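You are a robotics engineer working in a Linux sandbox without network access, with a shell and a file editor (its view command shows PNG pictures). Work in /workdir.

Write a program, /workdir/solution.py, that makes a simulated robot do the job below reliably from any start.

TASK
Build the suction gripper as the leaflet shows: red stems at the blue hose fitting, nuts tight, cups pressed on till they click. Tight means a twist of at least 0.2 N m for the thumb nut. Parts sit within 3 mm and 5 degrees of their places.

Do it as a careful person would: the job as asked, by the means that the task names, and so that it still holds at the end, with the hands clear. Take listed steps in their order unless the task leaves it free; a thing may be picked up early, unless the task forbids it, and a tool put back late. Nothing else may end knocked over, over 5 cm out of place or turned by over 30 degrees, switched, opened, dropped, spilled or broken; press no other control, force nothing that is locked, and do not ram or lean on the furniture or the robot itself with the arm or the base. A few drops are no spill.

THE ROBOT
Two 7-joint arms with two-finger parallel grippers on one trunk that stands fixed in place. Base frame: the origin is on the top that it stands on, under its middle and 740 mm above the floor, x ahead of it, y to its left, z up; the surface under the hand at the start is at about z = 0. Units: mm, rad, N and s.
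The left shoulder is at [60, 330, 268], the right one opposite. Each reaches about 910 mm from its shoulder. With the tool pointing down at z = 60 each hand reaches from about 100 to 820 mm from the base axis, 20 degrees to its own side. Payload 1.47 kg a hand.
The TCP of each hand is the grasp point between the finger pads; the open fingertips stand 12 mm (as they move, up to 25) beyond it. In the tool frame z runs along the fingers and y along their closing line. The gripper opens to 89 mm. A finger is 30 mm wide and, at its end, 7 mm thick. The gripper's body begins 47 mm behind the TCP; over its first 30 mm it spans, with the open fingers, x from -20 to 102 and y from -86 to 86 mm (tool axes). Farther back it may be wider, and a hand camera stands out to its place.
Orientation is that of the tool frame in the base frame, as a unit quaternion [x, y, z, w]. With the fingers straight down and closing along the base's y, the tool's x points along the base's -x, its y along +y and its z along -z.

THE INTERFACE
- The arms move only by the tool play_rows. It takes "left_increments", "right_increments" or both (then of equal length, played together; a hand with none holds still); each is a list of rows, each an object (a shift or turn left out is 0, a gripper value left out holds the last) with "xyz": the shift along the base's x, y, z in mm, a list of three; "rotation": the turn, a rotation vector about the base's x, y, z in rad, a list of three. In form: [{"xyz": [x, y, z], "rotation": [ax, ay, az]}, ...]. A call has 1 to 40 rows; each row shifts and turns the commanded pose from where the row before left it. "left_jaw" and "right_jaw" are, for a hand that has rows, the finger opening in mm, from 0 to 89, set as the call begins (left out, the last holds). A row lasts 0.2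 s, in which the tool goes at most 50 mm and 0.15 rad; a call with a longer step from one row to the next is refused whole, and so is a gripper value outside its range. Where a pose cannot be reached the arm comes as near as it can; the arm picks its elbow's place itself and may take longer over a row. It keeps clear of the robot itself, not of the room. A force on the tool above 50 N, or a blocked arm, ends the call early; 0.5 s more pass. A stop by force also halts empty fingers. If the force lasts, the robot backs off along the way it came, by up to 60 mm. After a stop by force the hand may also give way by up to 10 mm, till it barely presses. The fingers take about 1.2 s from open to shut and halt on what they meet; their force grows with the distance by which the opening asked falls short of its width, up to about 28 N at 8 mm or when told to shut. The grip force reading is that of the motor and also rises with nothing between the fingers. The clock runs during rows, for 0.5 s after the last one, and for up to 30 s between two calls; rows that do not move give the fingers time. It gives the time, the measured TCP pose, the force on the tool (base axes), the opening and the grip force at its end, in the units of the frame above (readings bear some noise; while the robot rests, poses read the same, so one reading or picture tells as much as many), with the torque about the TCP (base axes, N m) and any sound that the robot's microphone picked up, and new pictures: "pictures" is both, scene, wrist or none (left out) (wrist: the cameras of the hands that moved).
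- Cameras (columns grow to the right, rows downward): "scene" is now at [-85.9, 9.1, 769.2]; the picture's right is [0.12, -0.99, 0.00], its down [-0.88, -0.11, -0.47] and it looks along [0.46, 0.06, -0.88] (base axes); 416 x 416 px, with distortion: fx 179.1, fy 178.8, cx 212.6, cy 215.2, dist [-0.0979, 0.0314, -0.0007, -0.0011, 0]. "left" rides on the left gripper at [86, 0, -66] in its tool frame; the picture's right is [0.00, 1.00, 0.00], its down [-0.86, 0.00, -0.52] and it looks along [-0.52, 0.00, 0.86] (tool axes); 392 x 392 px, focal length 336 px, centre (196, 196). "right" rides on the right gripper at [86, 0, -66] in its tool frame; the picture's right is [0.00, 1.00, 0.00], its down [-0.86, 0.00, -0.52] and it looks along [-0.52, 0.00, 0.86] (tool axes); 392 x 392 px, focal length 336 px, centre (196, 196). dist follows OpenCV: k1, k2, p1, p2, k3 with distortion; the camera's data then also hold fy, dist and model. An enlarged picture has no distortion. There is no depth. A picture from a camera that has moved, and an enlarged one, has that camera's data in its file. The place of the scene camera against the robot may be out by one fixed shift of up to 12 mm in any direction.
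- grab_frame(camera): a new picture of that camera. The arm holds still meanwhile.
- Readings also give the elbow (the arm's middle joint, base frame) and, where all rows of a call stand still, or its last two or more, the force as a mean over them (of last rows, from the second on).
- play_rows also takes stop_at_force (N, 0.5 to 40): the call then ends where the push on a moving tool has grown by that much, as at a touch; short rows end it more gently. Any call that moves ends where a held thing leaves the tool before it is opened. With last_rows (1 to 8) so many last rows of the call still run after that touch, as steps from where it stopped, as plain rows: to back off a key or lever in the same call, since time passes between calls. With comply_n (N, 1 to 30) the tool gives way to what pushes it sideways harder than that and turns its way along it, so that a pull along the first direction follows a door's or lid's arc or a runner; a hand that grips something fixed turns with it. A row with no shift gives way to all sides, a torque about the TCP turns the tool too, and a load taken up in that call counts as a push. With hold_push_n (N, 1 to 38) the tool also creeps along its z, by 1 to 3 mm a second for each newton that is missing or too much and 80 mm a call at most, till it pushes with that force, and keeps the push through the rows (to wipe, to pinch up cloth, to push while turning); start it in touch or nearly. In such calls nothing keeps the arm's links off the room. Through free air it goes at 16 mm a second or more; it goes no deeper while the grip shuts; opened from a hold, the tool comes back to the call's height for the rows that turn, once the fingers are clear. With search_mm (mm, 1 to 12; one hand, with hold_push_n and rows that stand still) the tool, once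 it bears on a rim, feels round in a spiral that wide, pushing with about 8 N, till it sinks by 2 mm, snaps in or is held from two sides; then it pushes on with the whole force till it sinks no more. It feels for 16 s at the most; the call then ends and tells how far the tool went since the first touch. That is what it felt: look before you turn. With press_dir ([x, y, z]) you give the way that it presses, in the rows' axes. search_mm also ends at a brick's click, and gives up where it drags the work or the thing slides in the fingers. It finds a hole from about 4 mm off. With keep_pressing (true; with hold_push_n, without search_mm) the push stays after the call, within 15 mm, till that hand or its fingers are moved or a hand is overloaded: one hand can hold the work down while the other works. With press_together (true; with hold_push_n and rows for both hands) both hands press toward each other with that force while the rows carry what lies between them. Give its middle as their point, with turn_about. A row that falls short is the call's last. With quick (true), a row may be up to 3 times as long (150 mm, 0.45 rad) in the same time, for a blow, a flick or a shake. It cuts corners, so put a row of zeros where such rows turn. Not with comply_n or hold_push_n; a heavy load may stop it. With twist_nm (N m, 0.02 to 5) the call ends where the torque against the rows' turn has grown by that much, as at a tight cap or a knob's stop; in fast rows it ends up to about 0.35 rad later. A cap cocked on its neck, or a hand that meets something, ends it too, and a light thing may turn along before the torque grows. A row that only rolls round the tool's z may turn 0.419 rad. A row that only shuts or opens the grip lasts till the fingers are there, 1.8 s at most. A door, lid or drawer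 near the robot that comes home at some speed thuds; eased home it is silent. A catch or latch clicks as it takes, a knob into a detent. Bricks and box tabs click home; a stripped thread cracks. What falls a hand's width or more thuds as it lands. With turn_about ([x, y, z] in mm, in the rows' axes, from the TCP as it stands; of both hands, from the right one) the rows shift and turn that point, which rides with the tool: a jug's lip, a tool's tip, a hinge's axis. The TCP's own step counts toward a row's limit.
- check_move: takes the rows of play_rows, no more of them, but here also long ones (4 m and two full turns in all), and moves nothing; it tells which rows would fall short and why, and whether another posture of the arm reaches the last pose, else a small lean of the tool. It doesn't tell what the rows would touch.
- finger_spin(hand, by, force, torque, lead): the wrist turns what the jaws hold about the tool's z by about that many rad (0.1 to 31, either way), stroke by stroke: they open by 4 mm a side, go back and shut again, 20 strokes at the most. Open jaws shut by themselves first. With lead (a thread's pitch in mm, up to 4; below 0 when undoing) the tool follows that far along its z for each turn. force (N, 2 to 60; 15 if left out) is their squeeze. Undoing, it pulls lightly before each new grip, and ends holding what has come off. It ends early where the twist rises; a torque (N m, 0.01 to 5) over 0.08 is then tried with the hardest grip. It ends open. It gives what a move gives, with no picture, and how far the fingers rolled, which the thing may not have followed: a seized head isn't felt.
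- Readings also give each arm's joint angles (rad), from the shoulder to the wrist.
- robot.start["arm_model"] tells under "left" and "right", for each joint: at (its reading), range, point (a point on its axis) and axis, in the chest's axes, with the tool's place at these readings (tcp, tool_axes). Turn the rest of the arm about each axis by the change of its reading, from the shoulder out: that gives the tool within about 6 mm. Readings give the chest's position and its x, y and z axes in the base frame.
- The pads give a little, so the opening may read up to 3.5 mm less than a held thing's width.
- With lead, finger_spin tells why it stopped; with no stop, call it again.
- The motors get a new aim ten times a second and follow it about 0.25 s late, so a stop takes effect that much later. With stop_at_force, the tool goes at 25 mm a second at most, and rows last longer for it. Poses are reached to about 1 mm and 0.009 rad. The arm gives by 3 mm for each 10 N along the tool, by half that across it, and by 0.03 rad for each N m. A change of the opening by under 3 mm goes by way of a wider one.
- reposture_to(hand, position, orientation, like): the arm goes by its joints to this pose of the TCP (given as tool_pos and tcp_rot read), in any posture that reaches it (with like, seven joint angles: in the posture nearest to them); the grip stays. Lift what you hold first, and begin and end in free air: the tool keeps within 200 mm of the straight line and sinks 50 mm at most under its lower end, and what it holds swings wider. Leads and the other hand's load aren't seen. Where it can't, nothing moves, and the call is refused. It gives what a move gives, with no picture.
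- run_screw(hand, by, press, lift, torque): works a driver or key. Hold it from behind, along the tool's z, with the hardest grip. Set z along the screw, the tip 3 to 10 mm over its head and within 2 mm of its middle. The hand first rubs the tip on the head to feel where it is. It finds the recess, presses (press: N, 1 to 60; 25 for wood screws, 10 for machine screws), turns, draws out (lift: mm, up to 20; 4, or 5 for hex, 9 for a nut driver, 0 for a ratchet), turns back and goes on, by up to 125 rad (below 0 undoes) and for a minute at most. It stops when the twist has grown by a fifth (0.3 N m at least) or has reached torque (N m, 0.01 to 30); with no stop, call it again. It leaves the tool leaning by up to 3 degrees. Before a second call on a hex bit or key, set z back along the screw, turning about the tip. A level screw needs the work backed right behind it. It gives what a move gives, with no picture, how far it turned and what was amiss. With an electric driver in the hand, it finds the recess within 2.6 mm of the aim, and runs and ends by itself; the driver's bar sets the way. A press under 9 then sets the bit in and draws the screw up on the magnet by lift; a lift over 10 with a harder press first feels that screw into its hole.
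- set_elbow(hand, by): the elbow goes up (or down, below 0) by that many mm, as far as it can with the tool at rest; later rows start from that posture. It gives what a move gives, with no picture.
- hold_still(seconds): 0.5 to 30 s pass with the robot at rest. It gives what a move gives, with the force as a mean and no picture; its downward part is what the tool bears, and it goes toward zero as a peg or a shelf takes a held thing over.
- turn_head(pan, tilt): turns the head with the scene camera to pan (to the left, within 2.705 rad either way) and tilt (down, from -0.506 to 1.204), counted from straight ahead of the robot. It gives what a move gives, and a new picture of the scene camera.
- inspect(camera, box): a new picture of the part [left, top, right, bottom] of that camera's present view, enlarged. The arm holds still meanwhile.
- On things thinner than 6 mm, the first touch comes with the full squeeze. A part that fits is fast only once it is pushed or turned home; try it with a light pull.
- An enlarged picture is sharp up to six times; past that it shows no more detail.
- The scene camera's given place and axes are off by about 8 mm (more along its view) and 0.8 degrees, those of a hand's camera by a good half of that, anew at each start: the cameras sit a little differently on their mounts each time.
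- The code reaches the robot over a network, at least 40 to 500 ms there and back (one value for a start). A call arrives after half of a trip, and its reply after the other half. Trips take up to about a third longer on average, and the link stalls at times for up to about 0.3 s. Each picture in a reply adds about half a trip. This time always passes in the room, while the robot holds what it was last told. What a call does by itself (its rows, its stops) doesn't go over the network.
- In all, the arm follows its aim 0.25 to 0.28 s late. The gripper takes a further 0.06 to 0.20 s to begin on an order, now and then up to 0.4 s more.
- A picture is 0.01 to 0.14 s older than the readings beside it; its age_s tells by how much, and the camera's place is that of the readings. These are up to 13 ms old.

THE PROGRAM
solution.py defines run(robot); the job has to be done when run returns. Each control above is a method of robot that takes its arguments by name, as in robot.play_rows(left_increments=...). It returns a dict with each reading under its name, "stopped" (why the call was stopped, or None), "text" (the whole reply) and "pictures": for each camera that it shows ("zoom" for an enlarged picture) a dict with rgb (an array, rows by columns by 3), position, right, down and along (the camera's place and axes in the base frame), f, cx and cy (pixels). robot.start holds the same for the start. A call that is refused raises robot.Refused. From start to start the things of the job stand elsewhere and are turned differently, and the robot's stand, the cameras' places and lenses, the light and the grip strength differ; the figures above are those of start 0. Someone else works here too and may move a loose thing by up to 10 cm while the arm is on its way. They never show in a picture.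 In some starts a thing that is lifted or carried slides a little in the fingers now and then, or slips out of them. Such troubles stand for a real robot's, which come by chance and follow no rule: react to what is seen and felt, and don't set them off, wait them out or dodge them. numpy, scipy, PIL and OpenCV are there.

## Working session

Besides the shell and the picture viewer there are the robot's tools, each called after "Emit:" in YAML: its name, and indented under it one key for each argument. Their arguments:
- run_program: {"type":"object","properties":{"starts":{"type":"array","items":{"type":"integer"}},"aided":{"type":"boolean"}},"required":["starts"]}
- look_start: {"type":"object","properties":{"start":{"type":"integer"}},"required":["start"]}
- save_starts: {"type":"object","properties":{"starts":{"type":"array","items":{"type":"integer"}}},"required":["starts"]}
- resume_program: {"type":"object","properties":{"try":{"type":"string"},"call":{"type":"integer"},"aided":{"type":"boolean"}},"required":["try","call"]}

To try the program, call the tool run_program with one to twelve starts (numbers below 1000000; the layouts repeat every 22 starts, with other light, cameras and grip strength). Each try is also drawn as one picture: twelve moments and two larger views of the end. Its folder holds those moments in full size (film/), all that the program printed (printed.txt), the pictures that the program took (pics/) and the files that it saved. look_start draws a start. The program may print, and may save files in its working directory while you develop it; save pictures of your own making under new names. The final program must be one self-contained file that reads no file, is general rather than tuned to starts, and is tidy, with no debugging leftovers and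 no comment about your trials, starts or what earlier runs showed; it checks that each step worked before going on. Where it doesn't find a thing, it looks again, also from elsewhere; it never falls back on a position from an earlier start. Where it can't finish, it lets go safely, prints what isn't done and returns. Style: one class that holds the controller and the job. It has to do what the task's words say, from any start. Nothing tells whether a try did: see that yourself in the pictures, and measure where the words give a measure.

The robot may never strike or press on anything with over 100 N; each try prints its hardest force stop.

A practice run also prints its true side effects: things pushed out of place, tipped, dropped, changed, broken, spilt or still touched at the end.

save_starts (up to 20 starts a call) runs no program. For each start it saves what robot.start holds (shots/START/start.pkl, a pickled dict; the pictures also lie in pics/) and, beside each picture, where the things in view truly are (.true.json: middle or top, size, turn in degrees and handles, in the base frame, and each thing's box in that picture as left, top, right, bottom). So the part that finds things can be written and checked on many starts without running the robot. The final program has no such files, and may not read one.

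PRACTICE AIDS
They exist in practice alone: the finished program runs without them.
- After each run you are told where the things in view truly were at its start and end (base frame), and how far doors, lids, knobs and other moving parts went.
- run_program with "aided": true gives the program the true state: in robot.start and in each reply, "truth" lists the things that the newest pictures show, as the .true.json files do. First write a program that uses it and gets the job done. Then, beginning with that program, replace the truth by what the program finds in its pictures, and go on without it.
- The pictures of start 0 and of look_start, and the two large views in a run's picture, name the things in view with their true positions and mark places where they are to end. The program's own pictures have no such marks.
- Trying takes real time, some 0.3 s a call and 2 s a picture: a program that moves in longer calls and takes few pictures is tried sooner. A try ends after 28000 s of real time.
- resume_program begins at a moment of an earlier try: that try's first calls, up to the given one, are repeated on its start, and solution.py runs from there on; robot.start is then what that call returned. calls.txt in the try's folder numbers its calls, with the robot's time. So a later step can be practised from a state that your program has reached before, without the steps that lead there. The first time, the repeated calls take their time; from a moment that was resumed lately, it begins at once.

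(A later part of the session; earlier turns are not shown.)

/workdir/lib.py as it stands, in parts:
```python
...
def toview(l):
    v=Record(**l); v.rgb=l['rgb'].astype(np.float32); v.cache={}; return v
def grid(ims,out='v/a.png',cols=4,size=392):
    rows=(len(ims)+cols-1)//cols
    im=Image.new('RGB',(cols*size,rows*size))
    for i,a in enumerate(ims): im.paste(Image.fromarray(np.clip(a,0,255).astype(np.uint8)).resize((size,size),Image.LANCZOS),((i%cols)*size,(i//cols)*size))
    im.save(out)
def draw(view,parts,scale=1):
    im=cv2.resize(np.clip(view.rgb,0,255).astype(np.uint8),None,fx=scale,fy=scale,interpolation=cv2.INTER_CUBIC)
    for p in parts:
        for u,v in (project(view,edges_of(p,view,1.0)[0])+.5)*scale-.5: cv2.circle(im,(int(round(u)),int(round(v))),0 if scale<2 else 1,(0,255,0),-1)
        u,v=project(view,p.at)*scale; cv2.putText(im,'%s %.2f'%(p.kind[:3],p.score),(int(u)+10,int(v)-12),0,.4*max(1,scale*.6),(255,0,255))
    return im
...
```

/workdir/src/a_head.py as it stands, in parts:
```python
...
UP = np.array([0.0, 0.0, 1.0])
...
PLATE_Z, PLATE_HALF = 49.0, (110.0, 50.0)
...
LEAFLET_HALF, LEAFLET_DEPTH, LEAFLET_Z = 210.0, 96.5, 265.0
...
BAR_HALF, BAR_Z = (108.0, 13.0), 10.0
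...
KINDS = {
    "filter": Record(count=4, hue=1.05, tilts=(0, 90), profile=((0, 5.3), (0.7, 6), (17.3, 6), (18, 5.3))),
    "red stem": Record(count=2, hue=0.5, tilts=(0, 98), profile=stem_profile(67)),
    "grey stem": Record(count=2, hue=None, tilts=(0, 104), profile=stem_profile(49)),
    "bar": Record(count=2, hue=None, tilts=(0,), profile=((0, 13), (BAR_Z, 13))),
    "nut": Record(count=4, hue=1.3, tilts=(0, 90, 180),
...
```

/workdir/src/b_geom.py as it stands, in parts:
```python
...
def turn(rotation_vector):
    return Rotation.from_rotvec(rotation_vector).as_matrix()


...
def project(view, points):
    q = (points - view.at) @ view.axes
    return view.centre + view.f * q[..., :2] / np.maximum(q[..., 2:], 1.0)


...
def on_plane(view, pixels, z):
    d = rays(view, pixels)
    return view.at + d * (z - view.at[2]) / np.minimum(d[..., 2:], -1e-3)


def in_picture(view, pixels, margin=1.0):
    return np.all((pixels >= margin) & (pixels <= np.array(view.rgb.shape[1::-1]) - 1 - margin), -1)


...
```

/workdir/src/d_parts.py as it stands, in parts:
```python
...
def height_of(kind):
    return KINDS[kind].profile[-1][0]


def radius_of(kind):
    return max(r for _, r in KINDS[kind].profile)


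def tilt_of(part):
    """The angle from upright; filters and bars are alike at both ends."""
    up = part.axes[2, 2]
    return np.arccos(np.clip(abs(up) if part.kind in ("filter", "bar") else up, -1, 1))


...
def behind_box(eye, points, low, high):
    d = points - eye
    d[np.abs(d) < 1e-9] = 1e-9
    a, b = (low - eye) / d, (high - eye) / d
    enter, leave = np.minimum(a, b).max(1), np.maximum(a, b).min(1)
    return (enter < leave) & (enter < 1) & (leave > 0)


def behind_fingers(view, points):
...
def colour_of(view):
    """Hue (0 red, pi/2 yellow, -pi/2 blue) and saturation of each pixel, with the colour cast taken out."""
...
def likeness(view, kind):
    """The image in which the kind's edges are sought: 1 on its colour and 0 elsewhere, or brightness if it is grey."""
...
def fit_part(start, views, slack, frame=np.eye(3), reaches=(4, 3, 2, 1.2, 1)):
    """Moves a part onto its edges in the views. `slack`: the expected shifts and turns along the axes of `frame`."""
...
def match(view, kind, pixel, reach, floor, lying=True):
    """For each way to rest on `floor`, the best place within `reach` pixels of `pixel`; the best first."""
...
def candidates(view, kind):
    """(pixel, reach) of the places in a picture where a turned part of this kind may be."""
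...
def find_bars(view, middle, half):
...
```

View /workdir/v/a.png

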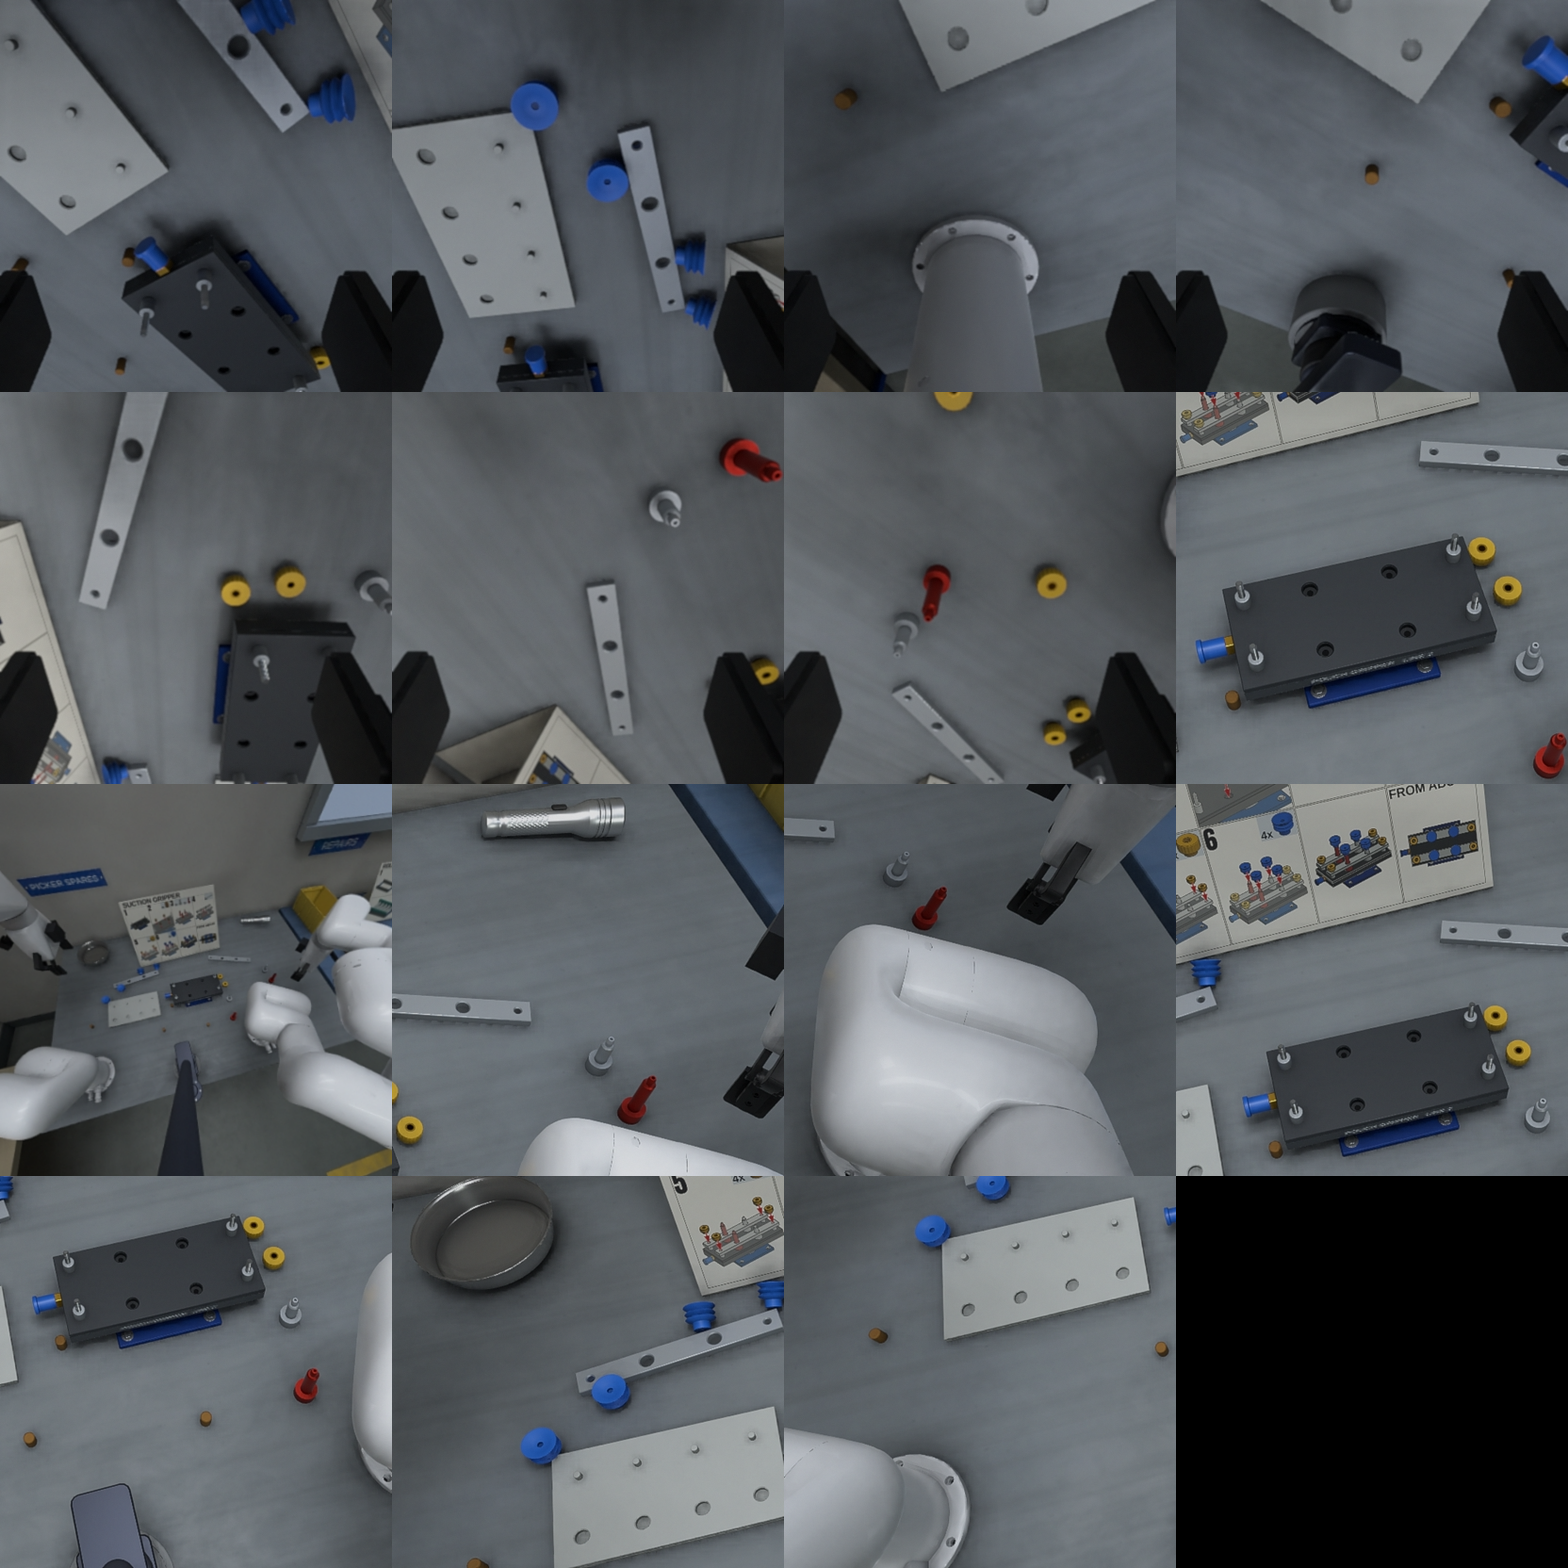

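```bash
cd /workdir && cat > src/e_detect.py <<'E'


def out_of_sight(eye, points, manifold, leaflet):
    """Whether the points lie in or behind the manifold or the leaflet."""
    hidden = np.zeros(len(points), bool)
    slope = np.arctan2(LEAFLET_DEPTH, LEAFLET_Z)
    for pose, lean, low, high in ((manifold, 0, (-110, -50, 27), (110, 50, PLATE_Z)), (manifold, 0, (-62, -62, 0), (62, 62, 27)),
                                  (manifold, 0, (110, -9, 29), (144, 9, 47)),
                                  (leaflet, slope, (0, -LEAFLET_HALF, -40), (90, LEAFLET_HALF, 285))):
        axes, at = turn(UP * pose[2]) @ turn([0, lean, 0]), np.r_[pose[:2], 0]
        hidden |= behind_box((eye - at) @ axes, (points - at) @ axes, np.array(low), np.array(high))
    return hidden


def on_bench(points, manifold):
    """Whether the points lie on the stretch of bench where the kit is laid out."""
    local = (points - np.r_[manifold[:2], 0]) @ turn(UP * manifold[2])
    return (np.abs(local[..., 0]) < 760) & (np.abs(local[..., 1]) < 380)


def separation(part, other):
    """The distance between two parts' middles; a bar counts along its length."""
    if part.kind == other.kind or "bar" not in (part.kind, other.kind):
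        return np.linalg.norm(part.at - other.at)
    bar, small = (part, other) if part.kind == "bar" else (other, part)
    local = (small.at - bar.at) @ bar.axes
    return np.linalg.norm(local - [np.clip(local[0], -96, 96), 0, 0])


def detect(view, kinds, manifold, leaflet):
    """The loose parts of these kinds that a picture shows on the bench, the surest first."""
    found = []
    for kind in kinds:
        if kind == "bar":
            corners = on_plane(view, np.array([[0.2, 0.25], [0.8, 0.25], [0.2, 0.8], [0.8, 0.8]]) * len(view.rgb), BAR_Z)
            middle = corners.mean(0)
            found += find_bars(view, middle, min(1.3 * np.linalg.norm(corners - middle, axis=1).max(), 260))
            continue
        for pixel, reach in candidates(view, kind):
            place = on_plane(view, pixel, height_of(kind) / 2)[None]
            if np.linalg.norm(place - view.at) > 1100 or not on_bench(place, manifold)[0]:
                continue
            if out_of_sight(view.at, place, manifold, leaflet)[0] or behind_fingers(view, place)[0]:
                continue
            guesses = match(view, kind, pixel, reach, 0.0, KINDS[kind].hue is not None)
            found += [fit_part(guess, [view], RESTING) for guess in guesses[:4] if guess.score > max(0.2, 0.8 * guesses[0].score)]
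    kept = []
    for part in sorted(found, key=lambda part: -part.score):
        if part.score > 0.3 and all(other.kind != part.kind or separation(part, other) > 1.6 * radius_of(part.kind) for other in kept):
            kept.append(part)
    return kept
E
cat > t_det.py <<'E'
from lib import *
NAME={'dust filter':'filter','long stem':'red stem','short stem':'grey stem','clamp bar':'bar','thumb nut':'nut','suction cup':'cup'}
for st in sys.argv[1:]:
  S=pickle.load(open('runs/007_start%s/survey.pkl'%st,'rb'))
  T={}
  for l in S['log']:
    for o in l['truth'] or []:
        if o['name'] in NAME: T[(NAME[o['name']],*np.round(o['centre'][:2],-1))]=o
  ims=[]
  for i,l in enumerate(S['log']):
    if l['tag'] in('head0','headm'): continue
    v=toview(l)
    if v.tool is None: del v.tool
    else: v.width=89
    t=time.time(); ps=detect(v,KINDS,S['m'],S['leaflet']); t=time.time()-t
    out=[]
    for p in ps:
        d,o=min(((np.linalg.norm(p.at[:2]-o['centre'][:2]),o) for k,o in T.items() if k[0]==p.kind),key=lambda a:a[0],default=(999,None))
        out.append('%s %.2f %s'%(p.kind[:3],p.score,'d%.0f'%d+(' T%.0f/%d'%(np.degrees(tilt_of(p)),o['tilt']) if abs(np.degrees(tilt_of(p))-o['tilt'])>5 else '') if d<25 else 'FALSE'))
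    print(st,i,l['tag'],'%.1fs'%t,' | '.join(out))
    ims.append(draw(v,ps))
  grid(ims,'v/d%s.png'%st)
E
python t_det.py 4 3 9 16
```

```text
4 0 wrist 2.2s cup 0.87 d2 T87/59 | cup 0.78 d1 T87/72 | bar 0.74 d1 | fil 0.57 FALSE | nut 0.57 d3 T90/0 | fil 0.56 d10 T90/0 | fil 0.55 d4 T90/0 | fil 0.49 FALSE | bar 0.47 FALSE | bar 0.37 FALSE | gre 0.37 FALSE | bar 0.36 FALSE | bar 0.36 FALSE | bar 0.32 FALSE
4 1 wrist 1.9s cup 0.87 d1 | cup 0.85 d1 | cup 0.74 d1 | bar 0.73 d0 | fil 0.62 d7 T90/0 | cup 0.54 d2 T87/72 | gre 0.44 FALSE | bar 0.38 FALSE | bar 0.36 FALSE | gre 0.35 FALSE | bar 0.31 FALSE
4 2 wrist 1.3s fil 0.64 d2 | gre 0.37 FALSE | cup 0.34 FALSE
4 3 wrist 1.3s fil 0.82 d8 T90/0 | fil 0.59 d3 | fil 0.46 d3 | bar 0.46 FALSE | gre 0.39 FALSE | bar 0.34 FALSE
4 4 wrist 2.1s nut 0.96 d1 | gre 0.85 d1 | nut 0.84 d2 | cup 0.78 d3 | bar 0.77 d0 | bar 0.59 FALSE | gre 0.49 FALSE | fil 0.40 FALSE | fil 0.40 FALSE | fil 0.40 FALSE | bar 0.38 FALSE | gre 0.38 FALSE | bar 0.36 FALSE | fil 0.36 FALSE | bar 0.34 FALSE | fil 0.32 FALSE | fil 0.31 FALSE
4 5 wrist 1.8s red 0.83 d1 | gre 0.83 d0 | bar 0.74 d1 | gre 0.62 FALSE | red 0.61 d24 T98/0 | bar 0.42 FALSE | bar 0.40 FALSE | gre 0.32 FALSE
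4 6 wrist 2.4s nut 0.97 d1 | nut 0.91 d3 | red 0.88 d1 | nut 0.85 d2 T90/0 | nut 0.84 d1 | gre 0.77 d1 | bar 0.71 d1 | gre 0.58 FALSE | red 0.58 d23 T98/0 | bar 0.52 FALSE | gre 0.50 FALSE | fil 0.49 FALSE | fil 0.47 FALSE | fil 0.47 FALSE | bar 0.41 FALSE | fil 0.40 FALSE | fil 0.40 FALSE | fil 0.36 FALSE | gre 0.33 FALSE | gre 0.31 FALSE
4 9 head 2.1s nut 0.98 d4 T180/0 | red 0.93 d4 | gre 0.87 d4 | bar 0.78 d5 | fil 0.75 FALSE | red 0.71 d22 T98/0 | gre 0.64 FALSE | fil 0.42 FALSE | bar 0.41 FALSE | bar 0.41 FALSE | gre 0.41 FALSE | fil 0.41 FALSE
4 10 head 1.7s red 0.92 d4 | gre 0.86 d4 | gre 0.63 FALSE | gre 0.61 FALSE | red 0.59 d20 T98/0 | bar 0.34 FALSE
4 11 head 2.0s nut 0.97 d4 T180/0 | nut 0.90 d4 T180/0 | gre 0.86 d2 | bar 0.80 d2 | fil 0.67 d2 | cup 0.52 d2 | bar 0.51 FALSE | bar 0.45 FALSE | gre 0.44 FALSE | fil 0.42 FALSE | fil 0.42 FALSE | gre 0.42 FALSE | fil 0.41 FALSE | fil 0.41 FALSE | bar 0.35 FALSE | bar 0.33 FALSE | bar 0.31 FALSE
4 12 head 2.1s nut 0.97 d4 T180/0 | red 0.93 d4 | nut 0.90 d4 T180/0 | gre 0.84 d2 | fil 0.65 d3 | gre 0.64 FALSE | fil 0.62 d2 | fil 0.60 d2 | cup 0.55 d3 | bar 0.49 FALSE | gre 0.45 FALSE | fil 0.43 FALSE | fil 0.43 FALSE | fil 0.42 FALSE | gre 0.42 FALSE | fil 0.42 FALSE | gre 0.42 FALSE | bar 0.41 FALSE | bar 0.34 FALSE
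4 13 head 1.9s cup 0.83 d3 | cup 0.83 d3 | fil 0.76 d3 | bar 0.72 d3 | cup 0.58 d2 | bar 0.55 FALSE | cup 0.51 d7 T59/72 | bar 0.43 FALSE | bar 0.38 FALSE | bar 0.33 FALSE
4 14 head 1.9s cup 0.94 d4 T59/0 | cup 0.82 d3 | fil 0.60 d2 | fil 0.59 d3 | gre 0.49 FALSE
3 0 wrist 2.4s nut 0.96 d1 | nut 0.94 d7 T180/0 | red 0.90 d2 | red 0.83 d2 | gre 0.81 d1 | gre 0.80 d0 | nut 0.76 d1 | gre 0.57 FALSE | gre 0.57 FALSE | gre 0.56 FALSE | fil 0.51 FALSE | fil 0.50 FALSE | fil 0.49 FALSE | red 0.47 FALSE | fil 0.47 FALSE | bar 0.45 FALSE | bar 0.43 FALSE | fil 0.43 FALSE | fil 0.40 FALSE | bar 0.40 FALSE | bar 0.38 FALSE | bar 0.36 FALSE | gre 0.35 FALSE | bar 0.33 FALSE | bar 0.33 FALSE | bar 0.33 FALSE | bar 0.32 FALSE | bar 0.31 FALSE | bar 0.31 FALSE
3 1 wrist 1.8s cup 0.84 d2 | cup 0.75 d8 | fil 0.67 d6 T90/0 | cup 0.63 d1 | bar 0.62 d1 | fil 0.58 d2 | nut 0.55 FALSE | cup 0.54 d3 | bar 0.44 FALSE | gre 0.40 FALSE | bar 0.39 FALSE | bar 0.34 FALSE | gre 0.31 FALSE
3 2 wrist 2.2s cup 0.92 d1 | cup 0.78 d5 | fil 0.68 d2 | bar 0.46 FALSE | cup 0.45 FALSE | bar 0.44 FALSE | bar 0.42 FALSE | bar 0.38 FALSE | cup 0.36 FALSE
3 3 wrist 1.8s cup 0.86 d1 | fil 0.51 d3 | gre 0.44 FALSE | cup 0.40 FALSE | cup 0.31 FALSE
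3 4 wrist 1.3s fil 0.54 d2 | fil 0.52 d3 T90/0 | gre 0.41 FALSE | gre 0.39 FALSE
3 7 head 1.8s nut 0.97 d3 | nut 0.95 d2 T180/0 | bar 0.84 d3 | gre 0.84 d3 | gre 0.83 d2 | red 0.70 d2 | gre 0.60 FALSE | bar 0.51 FALSE | gre 0.51 FALSE | gre 0.49 FALSE | gre 0.45 FALSE | bar 0.44 FALSE | fil 0.39 FALSE | bar 0.39 FALSE | fil 0.38 FALSE | fil 0.36 FALSE | fil 0.35 FALSE | bar 0.35 FALSE
3 8 head 1.6s nut 0.98 d2 | nut 0.96 d3 | gre 0.86 d3 | red 0.73 d2 | gre 0.72 d2 | gre 0.63 FALSE | gre 0.52 FALSE | gre 0.51 FALSE | gre 0.50 FALSE | fil 0.38 FALSE | fil 0.37 FALSE | fil 0.36 FALSE | fil 0.31 FALSE
3 9 head 2.1s nut 0.97 d3 | red 0.93 d0 | nut 0.91 d0 | cup 0.87 d8 | cup 0.84 d7 | bar 0.69 d1 | gre 0.68 FALSE | bar 0.56 FALSE | gre 0.50 FALSE | bar 0.48 FALSE | fil 0.47 d7 T90/0 | bar 0.45 FALSE | gre 0.44 FALSE | fil 0.41 FALSE | bar 0.40 FALSE | fil 0.39 FALSE | bar 0.39 FALSE | fil 0.39 FALSE | bar 0.39 FALSE | fil 0.38 FALSE | bar 0.37 FALSE | bar 0.34 FALSE | bar 0.33 FALSE | bar 0.32 FALSE | gre 0.31 FALSE | bar 0.30 FALSE
3 10 head 2.1s nut 0.97 d2 | red 0.94 d0 | nut 0.88 d0 | gre 0.71 FALSE | gre 0.57 FALSE | fil 0.55 d4 T90/0 | fil 0.53 d4 | gre 0.52 FALSE | gre 0.50 FALSE | gre 0.47 FALSE | fil 0.47 d7 T90/0 | fil 0.40 FALSE | gre 0.40 FALSE | fil 0.39 FALSE | fil 0.38 FALSE | bar 0.38 FALSE | fil 0.37 FALSE | bar 0.37 FALSE | bar 0.36 FALSE
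3 11 head 1.8s cup 0.92 d9 | cup 0.88 d3 | cup 0.85 d8 | cup 0.83 d7 | fil 0.77 d1 | bar 0.67 d1 | bar 0.61 FALSE | bar 0.39 FALSE
3 12 head 1.7s cup 0.90 d10 | cup 0.87 d3 | fil 0.58 d4 | fil 0.56 d5 T90/0
9 0 wrist 2.1s nut 0.97 d3 | nut 0.97 d2 | nut 0.95 d1 | red 0.92 d1 | gre 0.89 d1 | gre 0.86 d2 | gre 0.67 FALSE | gre 0.67 FALSE | gre 0.49 FALSE | fil 0.44 FALSE | fil 0.43 FALSE | fil 0.43 FALSE | fil 0.43 FALSE | gre 0.42 FALSE | bar 0.39 FALSE | bar 0.38 FALSE | fil 0.38 FALSE | fil 0.38 FALSE | bar 0.37 FALSE | gre 0.36 FALSE | fil 0.36 FALSE | gre 0.36 FALSE | fil 0.36 FALSE | bar 0.30 FALSE
9 1 wrist 1.5s nut 0.98 d0 | nut 0.98 d1 | gre 0.92 d0 | gre 0.79 d0 | gre 0.44 FALSE | fil 0.43 FALSE | fil 0.42 FALSE | fil 0.40 FALSE | fil 0.40 FALSE | bar 0.39 FALSE | gre 0.36 FALSE | fil 0.30 FALSE
9 2 wrist 1.4s nut 0.91 d1 | gre 0.52 FALSE | fil 0.39 FALSE | nut 0.39 FALSE | fil 0.38 FALSE | fil 0.34 FALSE
9 3 wrist 1.5s nut 0.98 d1 | red 0.88 d1 | gre 0.76 FALSE | fil 0.43 FALSE | gre 0.42 FALSE | fil 0.42 FALSE | bar 0.40 FALSE | fil 0.32 FALSE
9 4 wrist 1.8s cup 0.94 d2 | cup 0.91 d1 | cup 0.89 d0 | bar 0.75 d1 | fil 0.56 d3 T90/0 | gre 0.55 FALSE | gre 0.51 FALSE | gre 0.43 FALSE | bar 0.42 d8 | bar 0.41 FALSE | bar 0.38 FALSE | gre 0.30 FALSE
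9 5 wrist 1.8s cup 0.94 d2 | cup 0.79 d0 | bar 0.74 d0 | fil 0.69 d1 | fil 0.65 d8 T90/0 | fil 0.62 d2 | gre 0.47 FALSE | nut 0.41 FALSE | bar 0.41 FALSE | bar 0.41 FALSE | gre 0.40 FALSE | bar 0.39 FALSE | bar 0.36 FALSE | fil 0.36 d11 T90/0 | bar 0.36 FALSE | fil 0.32 d2
9 6 wrist 1.5s cup 0.96 d2 | cup 0.78 d6 | bar 0.42 FALSE | gre 0.41 FALSE | bar 0.37 FALSE | bar 0.36 FALSE | gre 0.30 FALSE
9 7 wrist 1.4s cup 0.89 d5 | fil 0.52 d2 | bar 0.44 FALSE
9 10 head 2.0s nut 0.91 d6 | gre 0.82 d11 | gre 0.62 d8 | fil 0.47 FALSE | bar 0.45 FALSE | fil 0.42 FALSE | bar 0.42 FALSE | fil 0.42 FALSE | nut 0.41 d16 T180/0 | bar 0.37 FALSE | gre 0.37 FALSE | bar 0.36 FALSE | bar 0.33 FALSE | bar 0.31 FALSE | bar 0.31 FALSE | bar 0.30 FALSE
9 11 head 1.6s gre 0.81 d11 | gre 0.59 d7 | fil 0.48 FALSE | nut 0.41 d16 T180/0
9 12 head 2.0s nut 0.94 d6 | cup 0.78 d3 | bar 0.74 d4 | fil 0.74 d2 | cup 0.65 d8 T0/180 | fil 0.62 d4 | bar 0.59 FALSE | gre 0.57 FALSE | fil 0.53 FALSE | gre 0.50 FALSE | gre 0.50 FALSE | bar 0.45 FALSE | bar 0.37 FALSE | cup 0.35 FALSE | bar 0.35 FALSE | nut 0.31 FALSE | bar 0.30 FALSE | bar 0.30 FALSE
9 13 head 2.0s nut 0.95 d6 | cup 0.92 d9 T59/0 | fil 0.71 d2 | fil 0.60 d4 | bar 0.44 FALSE | fil 0.44 FALSE | fil 0.42 FALSE | bar 0.42 d22 | gre 0.42 FALSE | gre 0.41 FALSE | bar 0.40 FALSE | gre 0.40 FALSE | bar 0.38 FALSE | bar 0.35 FALSE | cup 0.35 FALSE | bar 0.35 FALSE | nut 0.30 FALSE
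9 14 head 2.0s cup 0.95 d4 T59/180 | cup 0.91 d10 T59/0 | cup 0.76 d6 | bar 0.75 d5 | fil 0.73 d8 | fil 0.72 d7 | bar 0.59 FALSE | gre 0.54 FALSE | bar 0.44 FALSE | nut 0.32 FALSE | nut 0.31 FALSE
9 15 head 1.8s cup 0.95 d5 T59/180 | bar 0.81 d6 | cup 0.79 d9 | cup 0.76 d6 | fil 0.71 d8 | gre 0.57 FALSE | bar 0.46 FALSE | nut 0.31 FALSE
16 0 wrist 2.2s nut 0.90 d1 | red 0.85 d1 | red 0.80 d1 | gre 0.77 d1 | fil 0.72 FALSE | gre 0.57 FALSE | gre 0.52 FALSE | gre 0.51 FALSE | fil 0.51 d9 T90/0 | gre 0.45 FALSE | fil 0.44 FALSE | fil 0.42 FALSE | gre 0.39 FALSE | fil 0.39 FALSE
16 1 wrist 2.2s nut 0.98 d1 | nut 0.89 d1 | gre 0.83 d1 | gre 0.83 d0 | red 0.78 d1 | red 0.72 d2 | bar 0.65 d1 | red 0.64 d20 T98/0 | gre 0.48 FALSE | gre 0.48 FALSE | fil 0.47 FALSE | fil 0.45 FALSE | fil 0.41 FALSE | gre 0.40 FALSE | fil 0.40 FALSE | bar 0.35 FALSE | red 0.32 FALSE
16 2 wrist 2.3s nut 0.97 d1 | nut 0.94 d4 T180/0 | red 0.85 d1 | gre 0.79 FALSE | red 0.52 d2 | gre 0.43 FALSE | fil 0.42 FALSE | fil 0.42 FALSE | fil 0.41 FALSE | fil 0.41 FALSE | gre 0.39 FALSE | bar 0.37 FALSE | red 0.34 d11 T98/0 | gre 0.33 FALSE | bar 0.32 FALSE
16 3 wrist 2.2s cup 0.89 d2 | cup 0.87 d3 | cup 0.81 d2 | bar 0.81 d2 | cup 0.62 d6 | fil 0.55 d7 T90/0 | bar 0.42 FALSE | gre 0.39 FALSE | bar 0.38 FALSE
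16 4 wrist 1.6s cup 0.91 d2 | cup 0.81 d2 | cup 0.75 d1 | bar 0.53 FALSE | fil 0.47 d4 T90/0 | bar 0.45 FALSE | gre 0.40 FALSE | gre 0.34 FALSE | gre 0.33 FALSE | bar 0.31 FALSE
16 5 wrist 1.4s bar 0.59 FALSE | fil 0.57 d3 | fil 0.47 d4 T90/0 | gre 0.45 FALSE | gre 0.42 FALSE | bar 0.32 FALSE
16 8 head 1.8s nut 0.98 d2 | red 0.90 d1 | gre 0.86 d1 | gre 0.84 d2 | bar 0.83 d1 | gre 0.66 FALSE | bar 0.49 FALSE | gre 0.46 FALSE | fil 0.42 FALSE | fil 0.41 FALSE | gre 0.40 FALSE | gre 0.40 FALSE | bar 0.39 FALSE
16 9 head 2.0s nut 0.99 d2 | nut 0.98 d2 T180/0 | nut 0.98 d5 T180/0 | red 0.90 d1 | gre 0.84 d2 | gre 0.60 FALSE | gre 0.50 FALSE | gre 0.46 FALSE | fil 0.43 FALSE | gre 0.42 FALSE | fil 0.41 FALSE | fil 0.37 FALSE | fil 0.37 FALSE | bar 0.34 FALSE | bar 0.32 FALSE
16 10 head 1.6s red 0.93 d0 | red 0.90 d1 | gre 0.73 FALSE | gre 0.70 FALSE | fil 0.53 d1 | bar 0.46 FALSE | bar 0.41 FALSE | gre 0.41 FALSE | bar 0.38 FALSE | bar 0.35 FALSE | bar 0.35 FALSE | bar 0.34 FALSE | bar 0.32 FALSE | bar 0.32 FALSE | bar 0.31 FALSE
16 11 head 2.0s nut 0.97 d1 | red 0.90 d1 | nut 0.70 d1 | gre 0.66 FALSE | fil 0.62 d1 | fil 0.61 FALSE | cup 0.60 d4 | gre 0.51 FALSE | fil 0.50 d4 T90/0 | gre 0.43 FALSE | bar 0.42 FALSE | bar 0.39 FALSE | fil 0.38 FALSE | bar 0.38 FALSE | bar 0.38 FALSE | fil 0.37 FALSE | bar 0.33 FALSE | bar 0.32 FALSE | bar 0.31 FALSE
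16 12 head 2.0s cup 0.94 d4 | cup 0.85 d4 | cup 0.78 d4 | bar 0.74 d3 | cup 0.60 d4 | fil 0.55 d2 T90/0 | bar 0.52 FALSE | bar 0.41 FALSE | bar 0.39 FALSE
16 13 head 1.9s cup 0.85 d4 | cup 0.62 d5 T87/59 | gre 0.57 FALSE | fil 0.52 d1 | fil 0.51 d2 T90/0 | bar 0.48 FALSE | bar 0.43 d13
```

```bash
cd /workdir && cat > t_col.py <<'E'
from lib import *
ims=[]
for st in (4,3,9,16):
  S=pickle.load(open('runs/007_start%s/survey.pkl'%st,'rb'))
  T={}
  for l in S['log']:
    for o in l['truth'] or []:
        if o['name'] in ('dust filter','thumb nut'): T[(o['name'],*np.round(o['centre'][:2],-1))]=o
  n={'dust filter':0,'thumb nut':0}
  for i,l in enumerate(S['log']):
    if l['tag'] not in('wrist','head'): continue
    v=toview(l)
    for o in T.values():
        u=project(v,np.array(o['centre']))
        if not in_picture(v,u,22) or n[o['name']]>=(3 if 'fil' in o['name'] else 1): continue
        a,b=np.round(u).astype(int); h,s=colour_of(v); sl=np.s_[b-20:b+20,a-20:a+20]
        m=s[sl]>.35
        if m.sum()<15: continue
        n[o['name']]+=1
        print(st,l['tag'],o['name'],'hue',np.percentile(h[sl][m],[10,50,90]),'sat',np.percentile(s[sl][m],[10,50,90]),'rgb',np.percentile(v.rgb[sl][m],[20,90],axis=0).ravel())
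        ims+=[v.rgb[sl]*1.6,np.dstack([likeness(v,'filter')[sl],s[sl]*.7,likeness(v,'nut')[sl]])*255]
grid(ims,cols=8,size=180)
E
python t_col.py
```

```text
4 wrist dust filter hue [-1.96 -1.91  0.99] sat [0.46 0.7  0.9 ] rgb [ 22.   35.6  36.   85.   77.  152. ]
4 wrist dust filter hue [0.94 0.99 1.02] sat [0.42 0.61 0.72] rgb [28.2 21.  11.  99.9 77.  53.9]
4 wrist thumb nut hue [1.16 1.21 1.24] sat [0.49 0.84 1.02] rgb [ 37.2  29.    8.  140.  117.   45.9]
4 wrist dust filter hue [-1.95  0.97  1.02] sat [0.42 0.63 0.81] rgb [21. 20. 11. 79. 61. 70.]
3 wrist thumb nut hue [0.51 1.19 1.23] sat [0.59 0.81 1.6 ] rgb [ 83.   35.   21.  212.3 186.   91. ]
3 wrist dust filter hue [0.97 1.   1.02] sat [0.44 0.7  0.75] rgb [ 42.   33.   20.  124.   94.3  56. ]
3 wrist dust filter hue [0.98 1.   1.02] sat [0.46 0.73 0.79] rgb [45. 34. 18. 97. 72. 39.]
3 wrist dust filter hue [0.97 1.   1.03] sat [0.45 0.72 0.79] rgb [ 43.   33.   18.  132.   99.   57.3]
9 wrist thumb nut hue [1.19 1.22 1.23] sat [0.61 0.82 0.9 ] rgb [128. 103.  48. 232. 191.  92.]
9 wrist dust filter hue [0.97 1.   1.02] sat [0.46 0.67 0.76] rgb [ 41.   30.   15.  136.   98.2  60. ]
9 wrist dust filter hue [0.94 0.97 0.99] sat [0.39 0.5  0.64] rgb [115.8  92.   58.8 130.8  98.6  74.6]
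9 wrist dust filter hue [0.94 0.96 0.97] sat [0.37 0.44 0.51] rgb [ 49.  37.  27. 127. 103.  76.]
16 wrist thumb nut hue [1.18 1.23 1.25] sat [0.53 0.88 0.99] rgb [ 62.  48.  14. 186. 150.  60.]
16 wrist dust filter hue [0.99 1.01 1.05] sat [0.42 0.6  0.7 ] rgb [ 42.   34.2  21.  115.   93.   62. ]
16 wrist dust filter hue [0.99 1.02 1.06] sat [0.42 0.6  0.71] rgb [ 37.  32.  19. 114.  93.  62.]
16 wrist dust filter hue [0.97 1.   1.01] sat [0.44 0.7  0.74] rgb [ 56.  47.  33. 108.  87.  53.]
```

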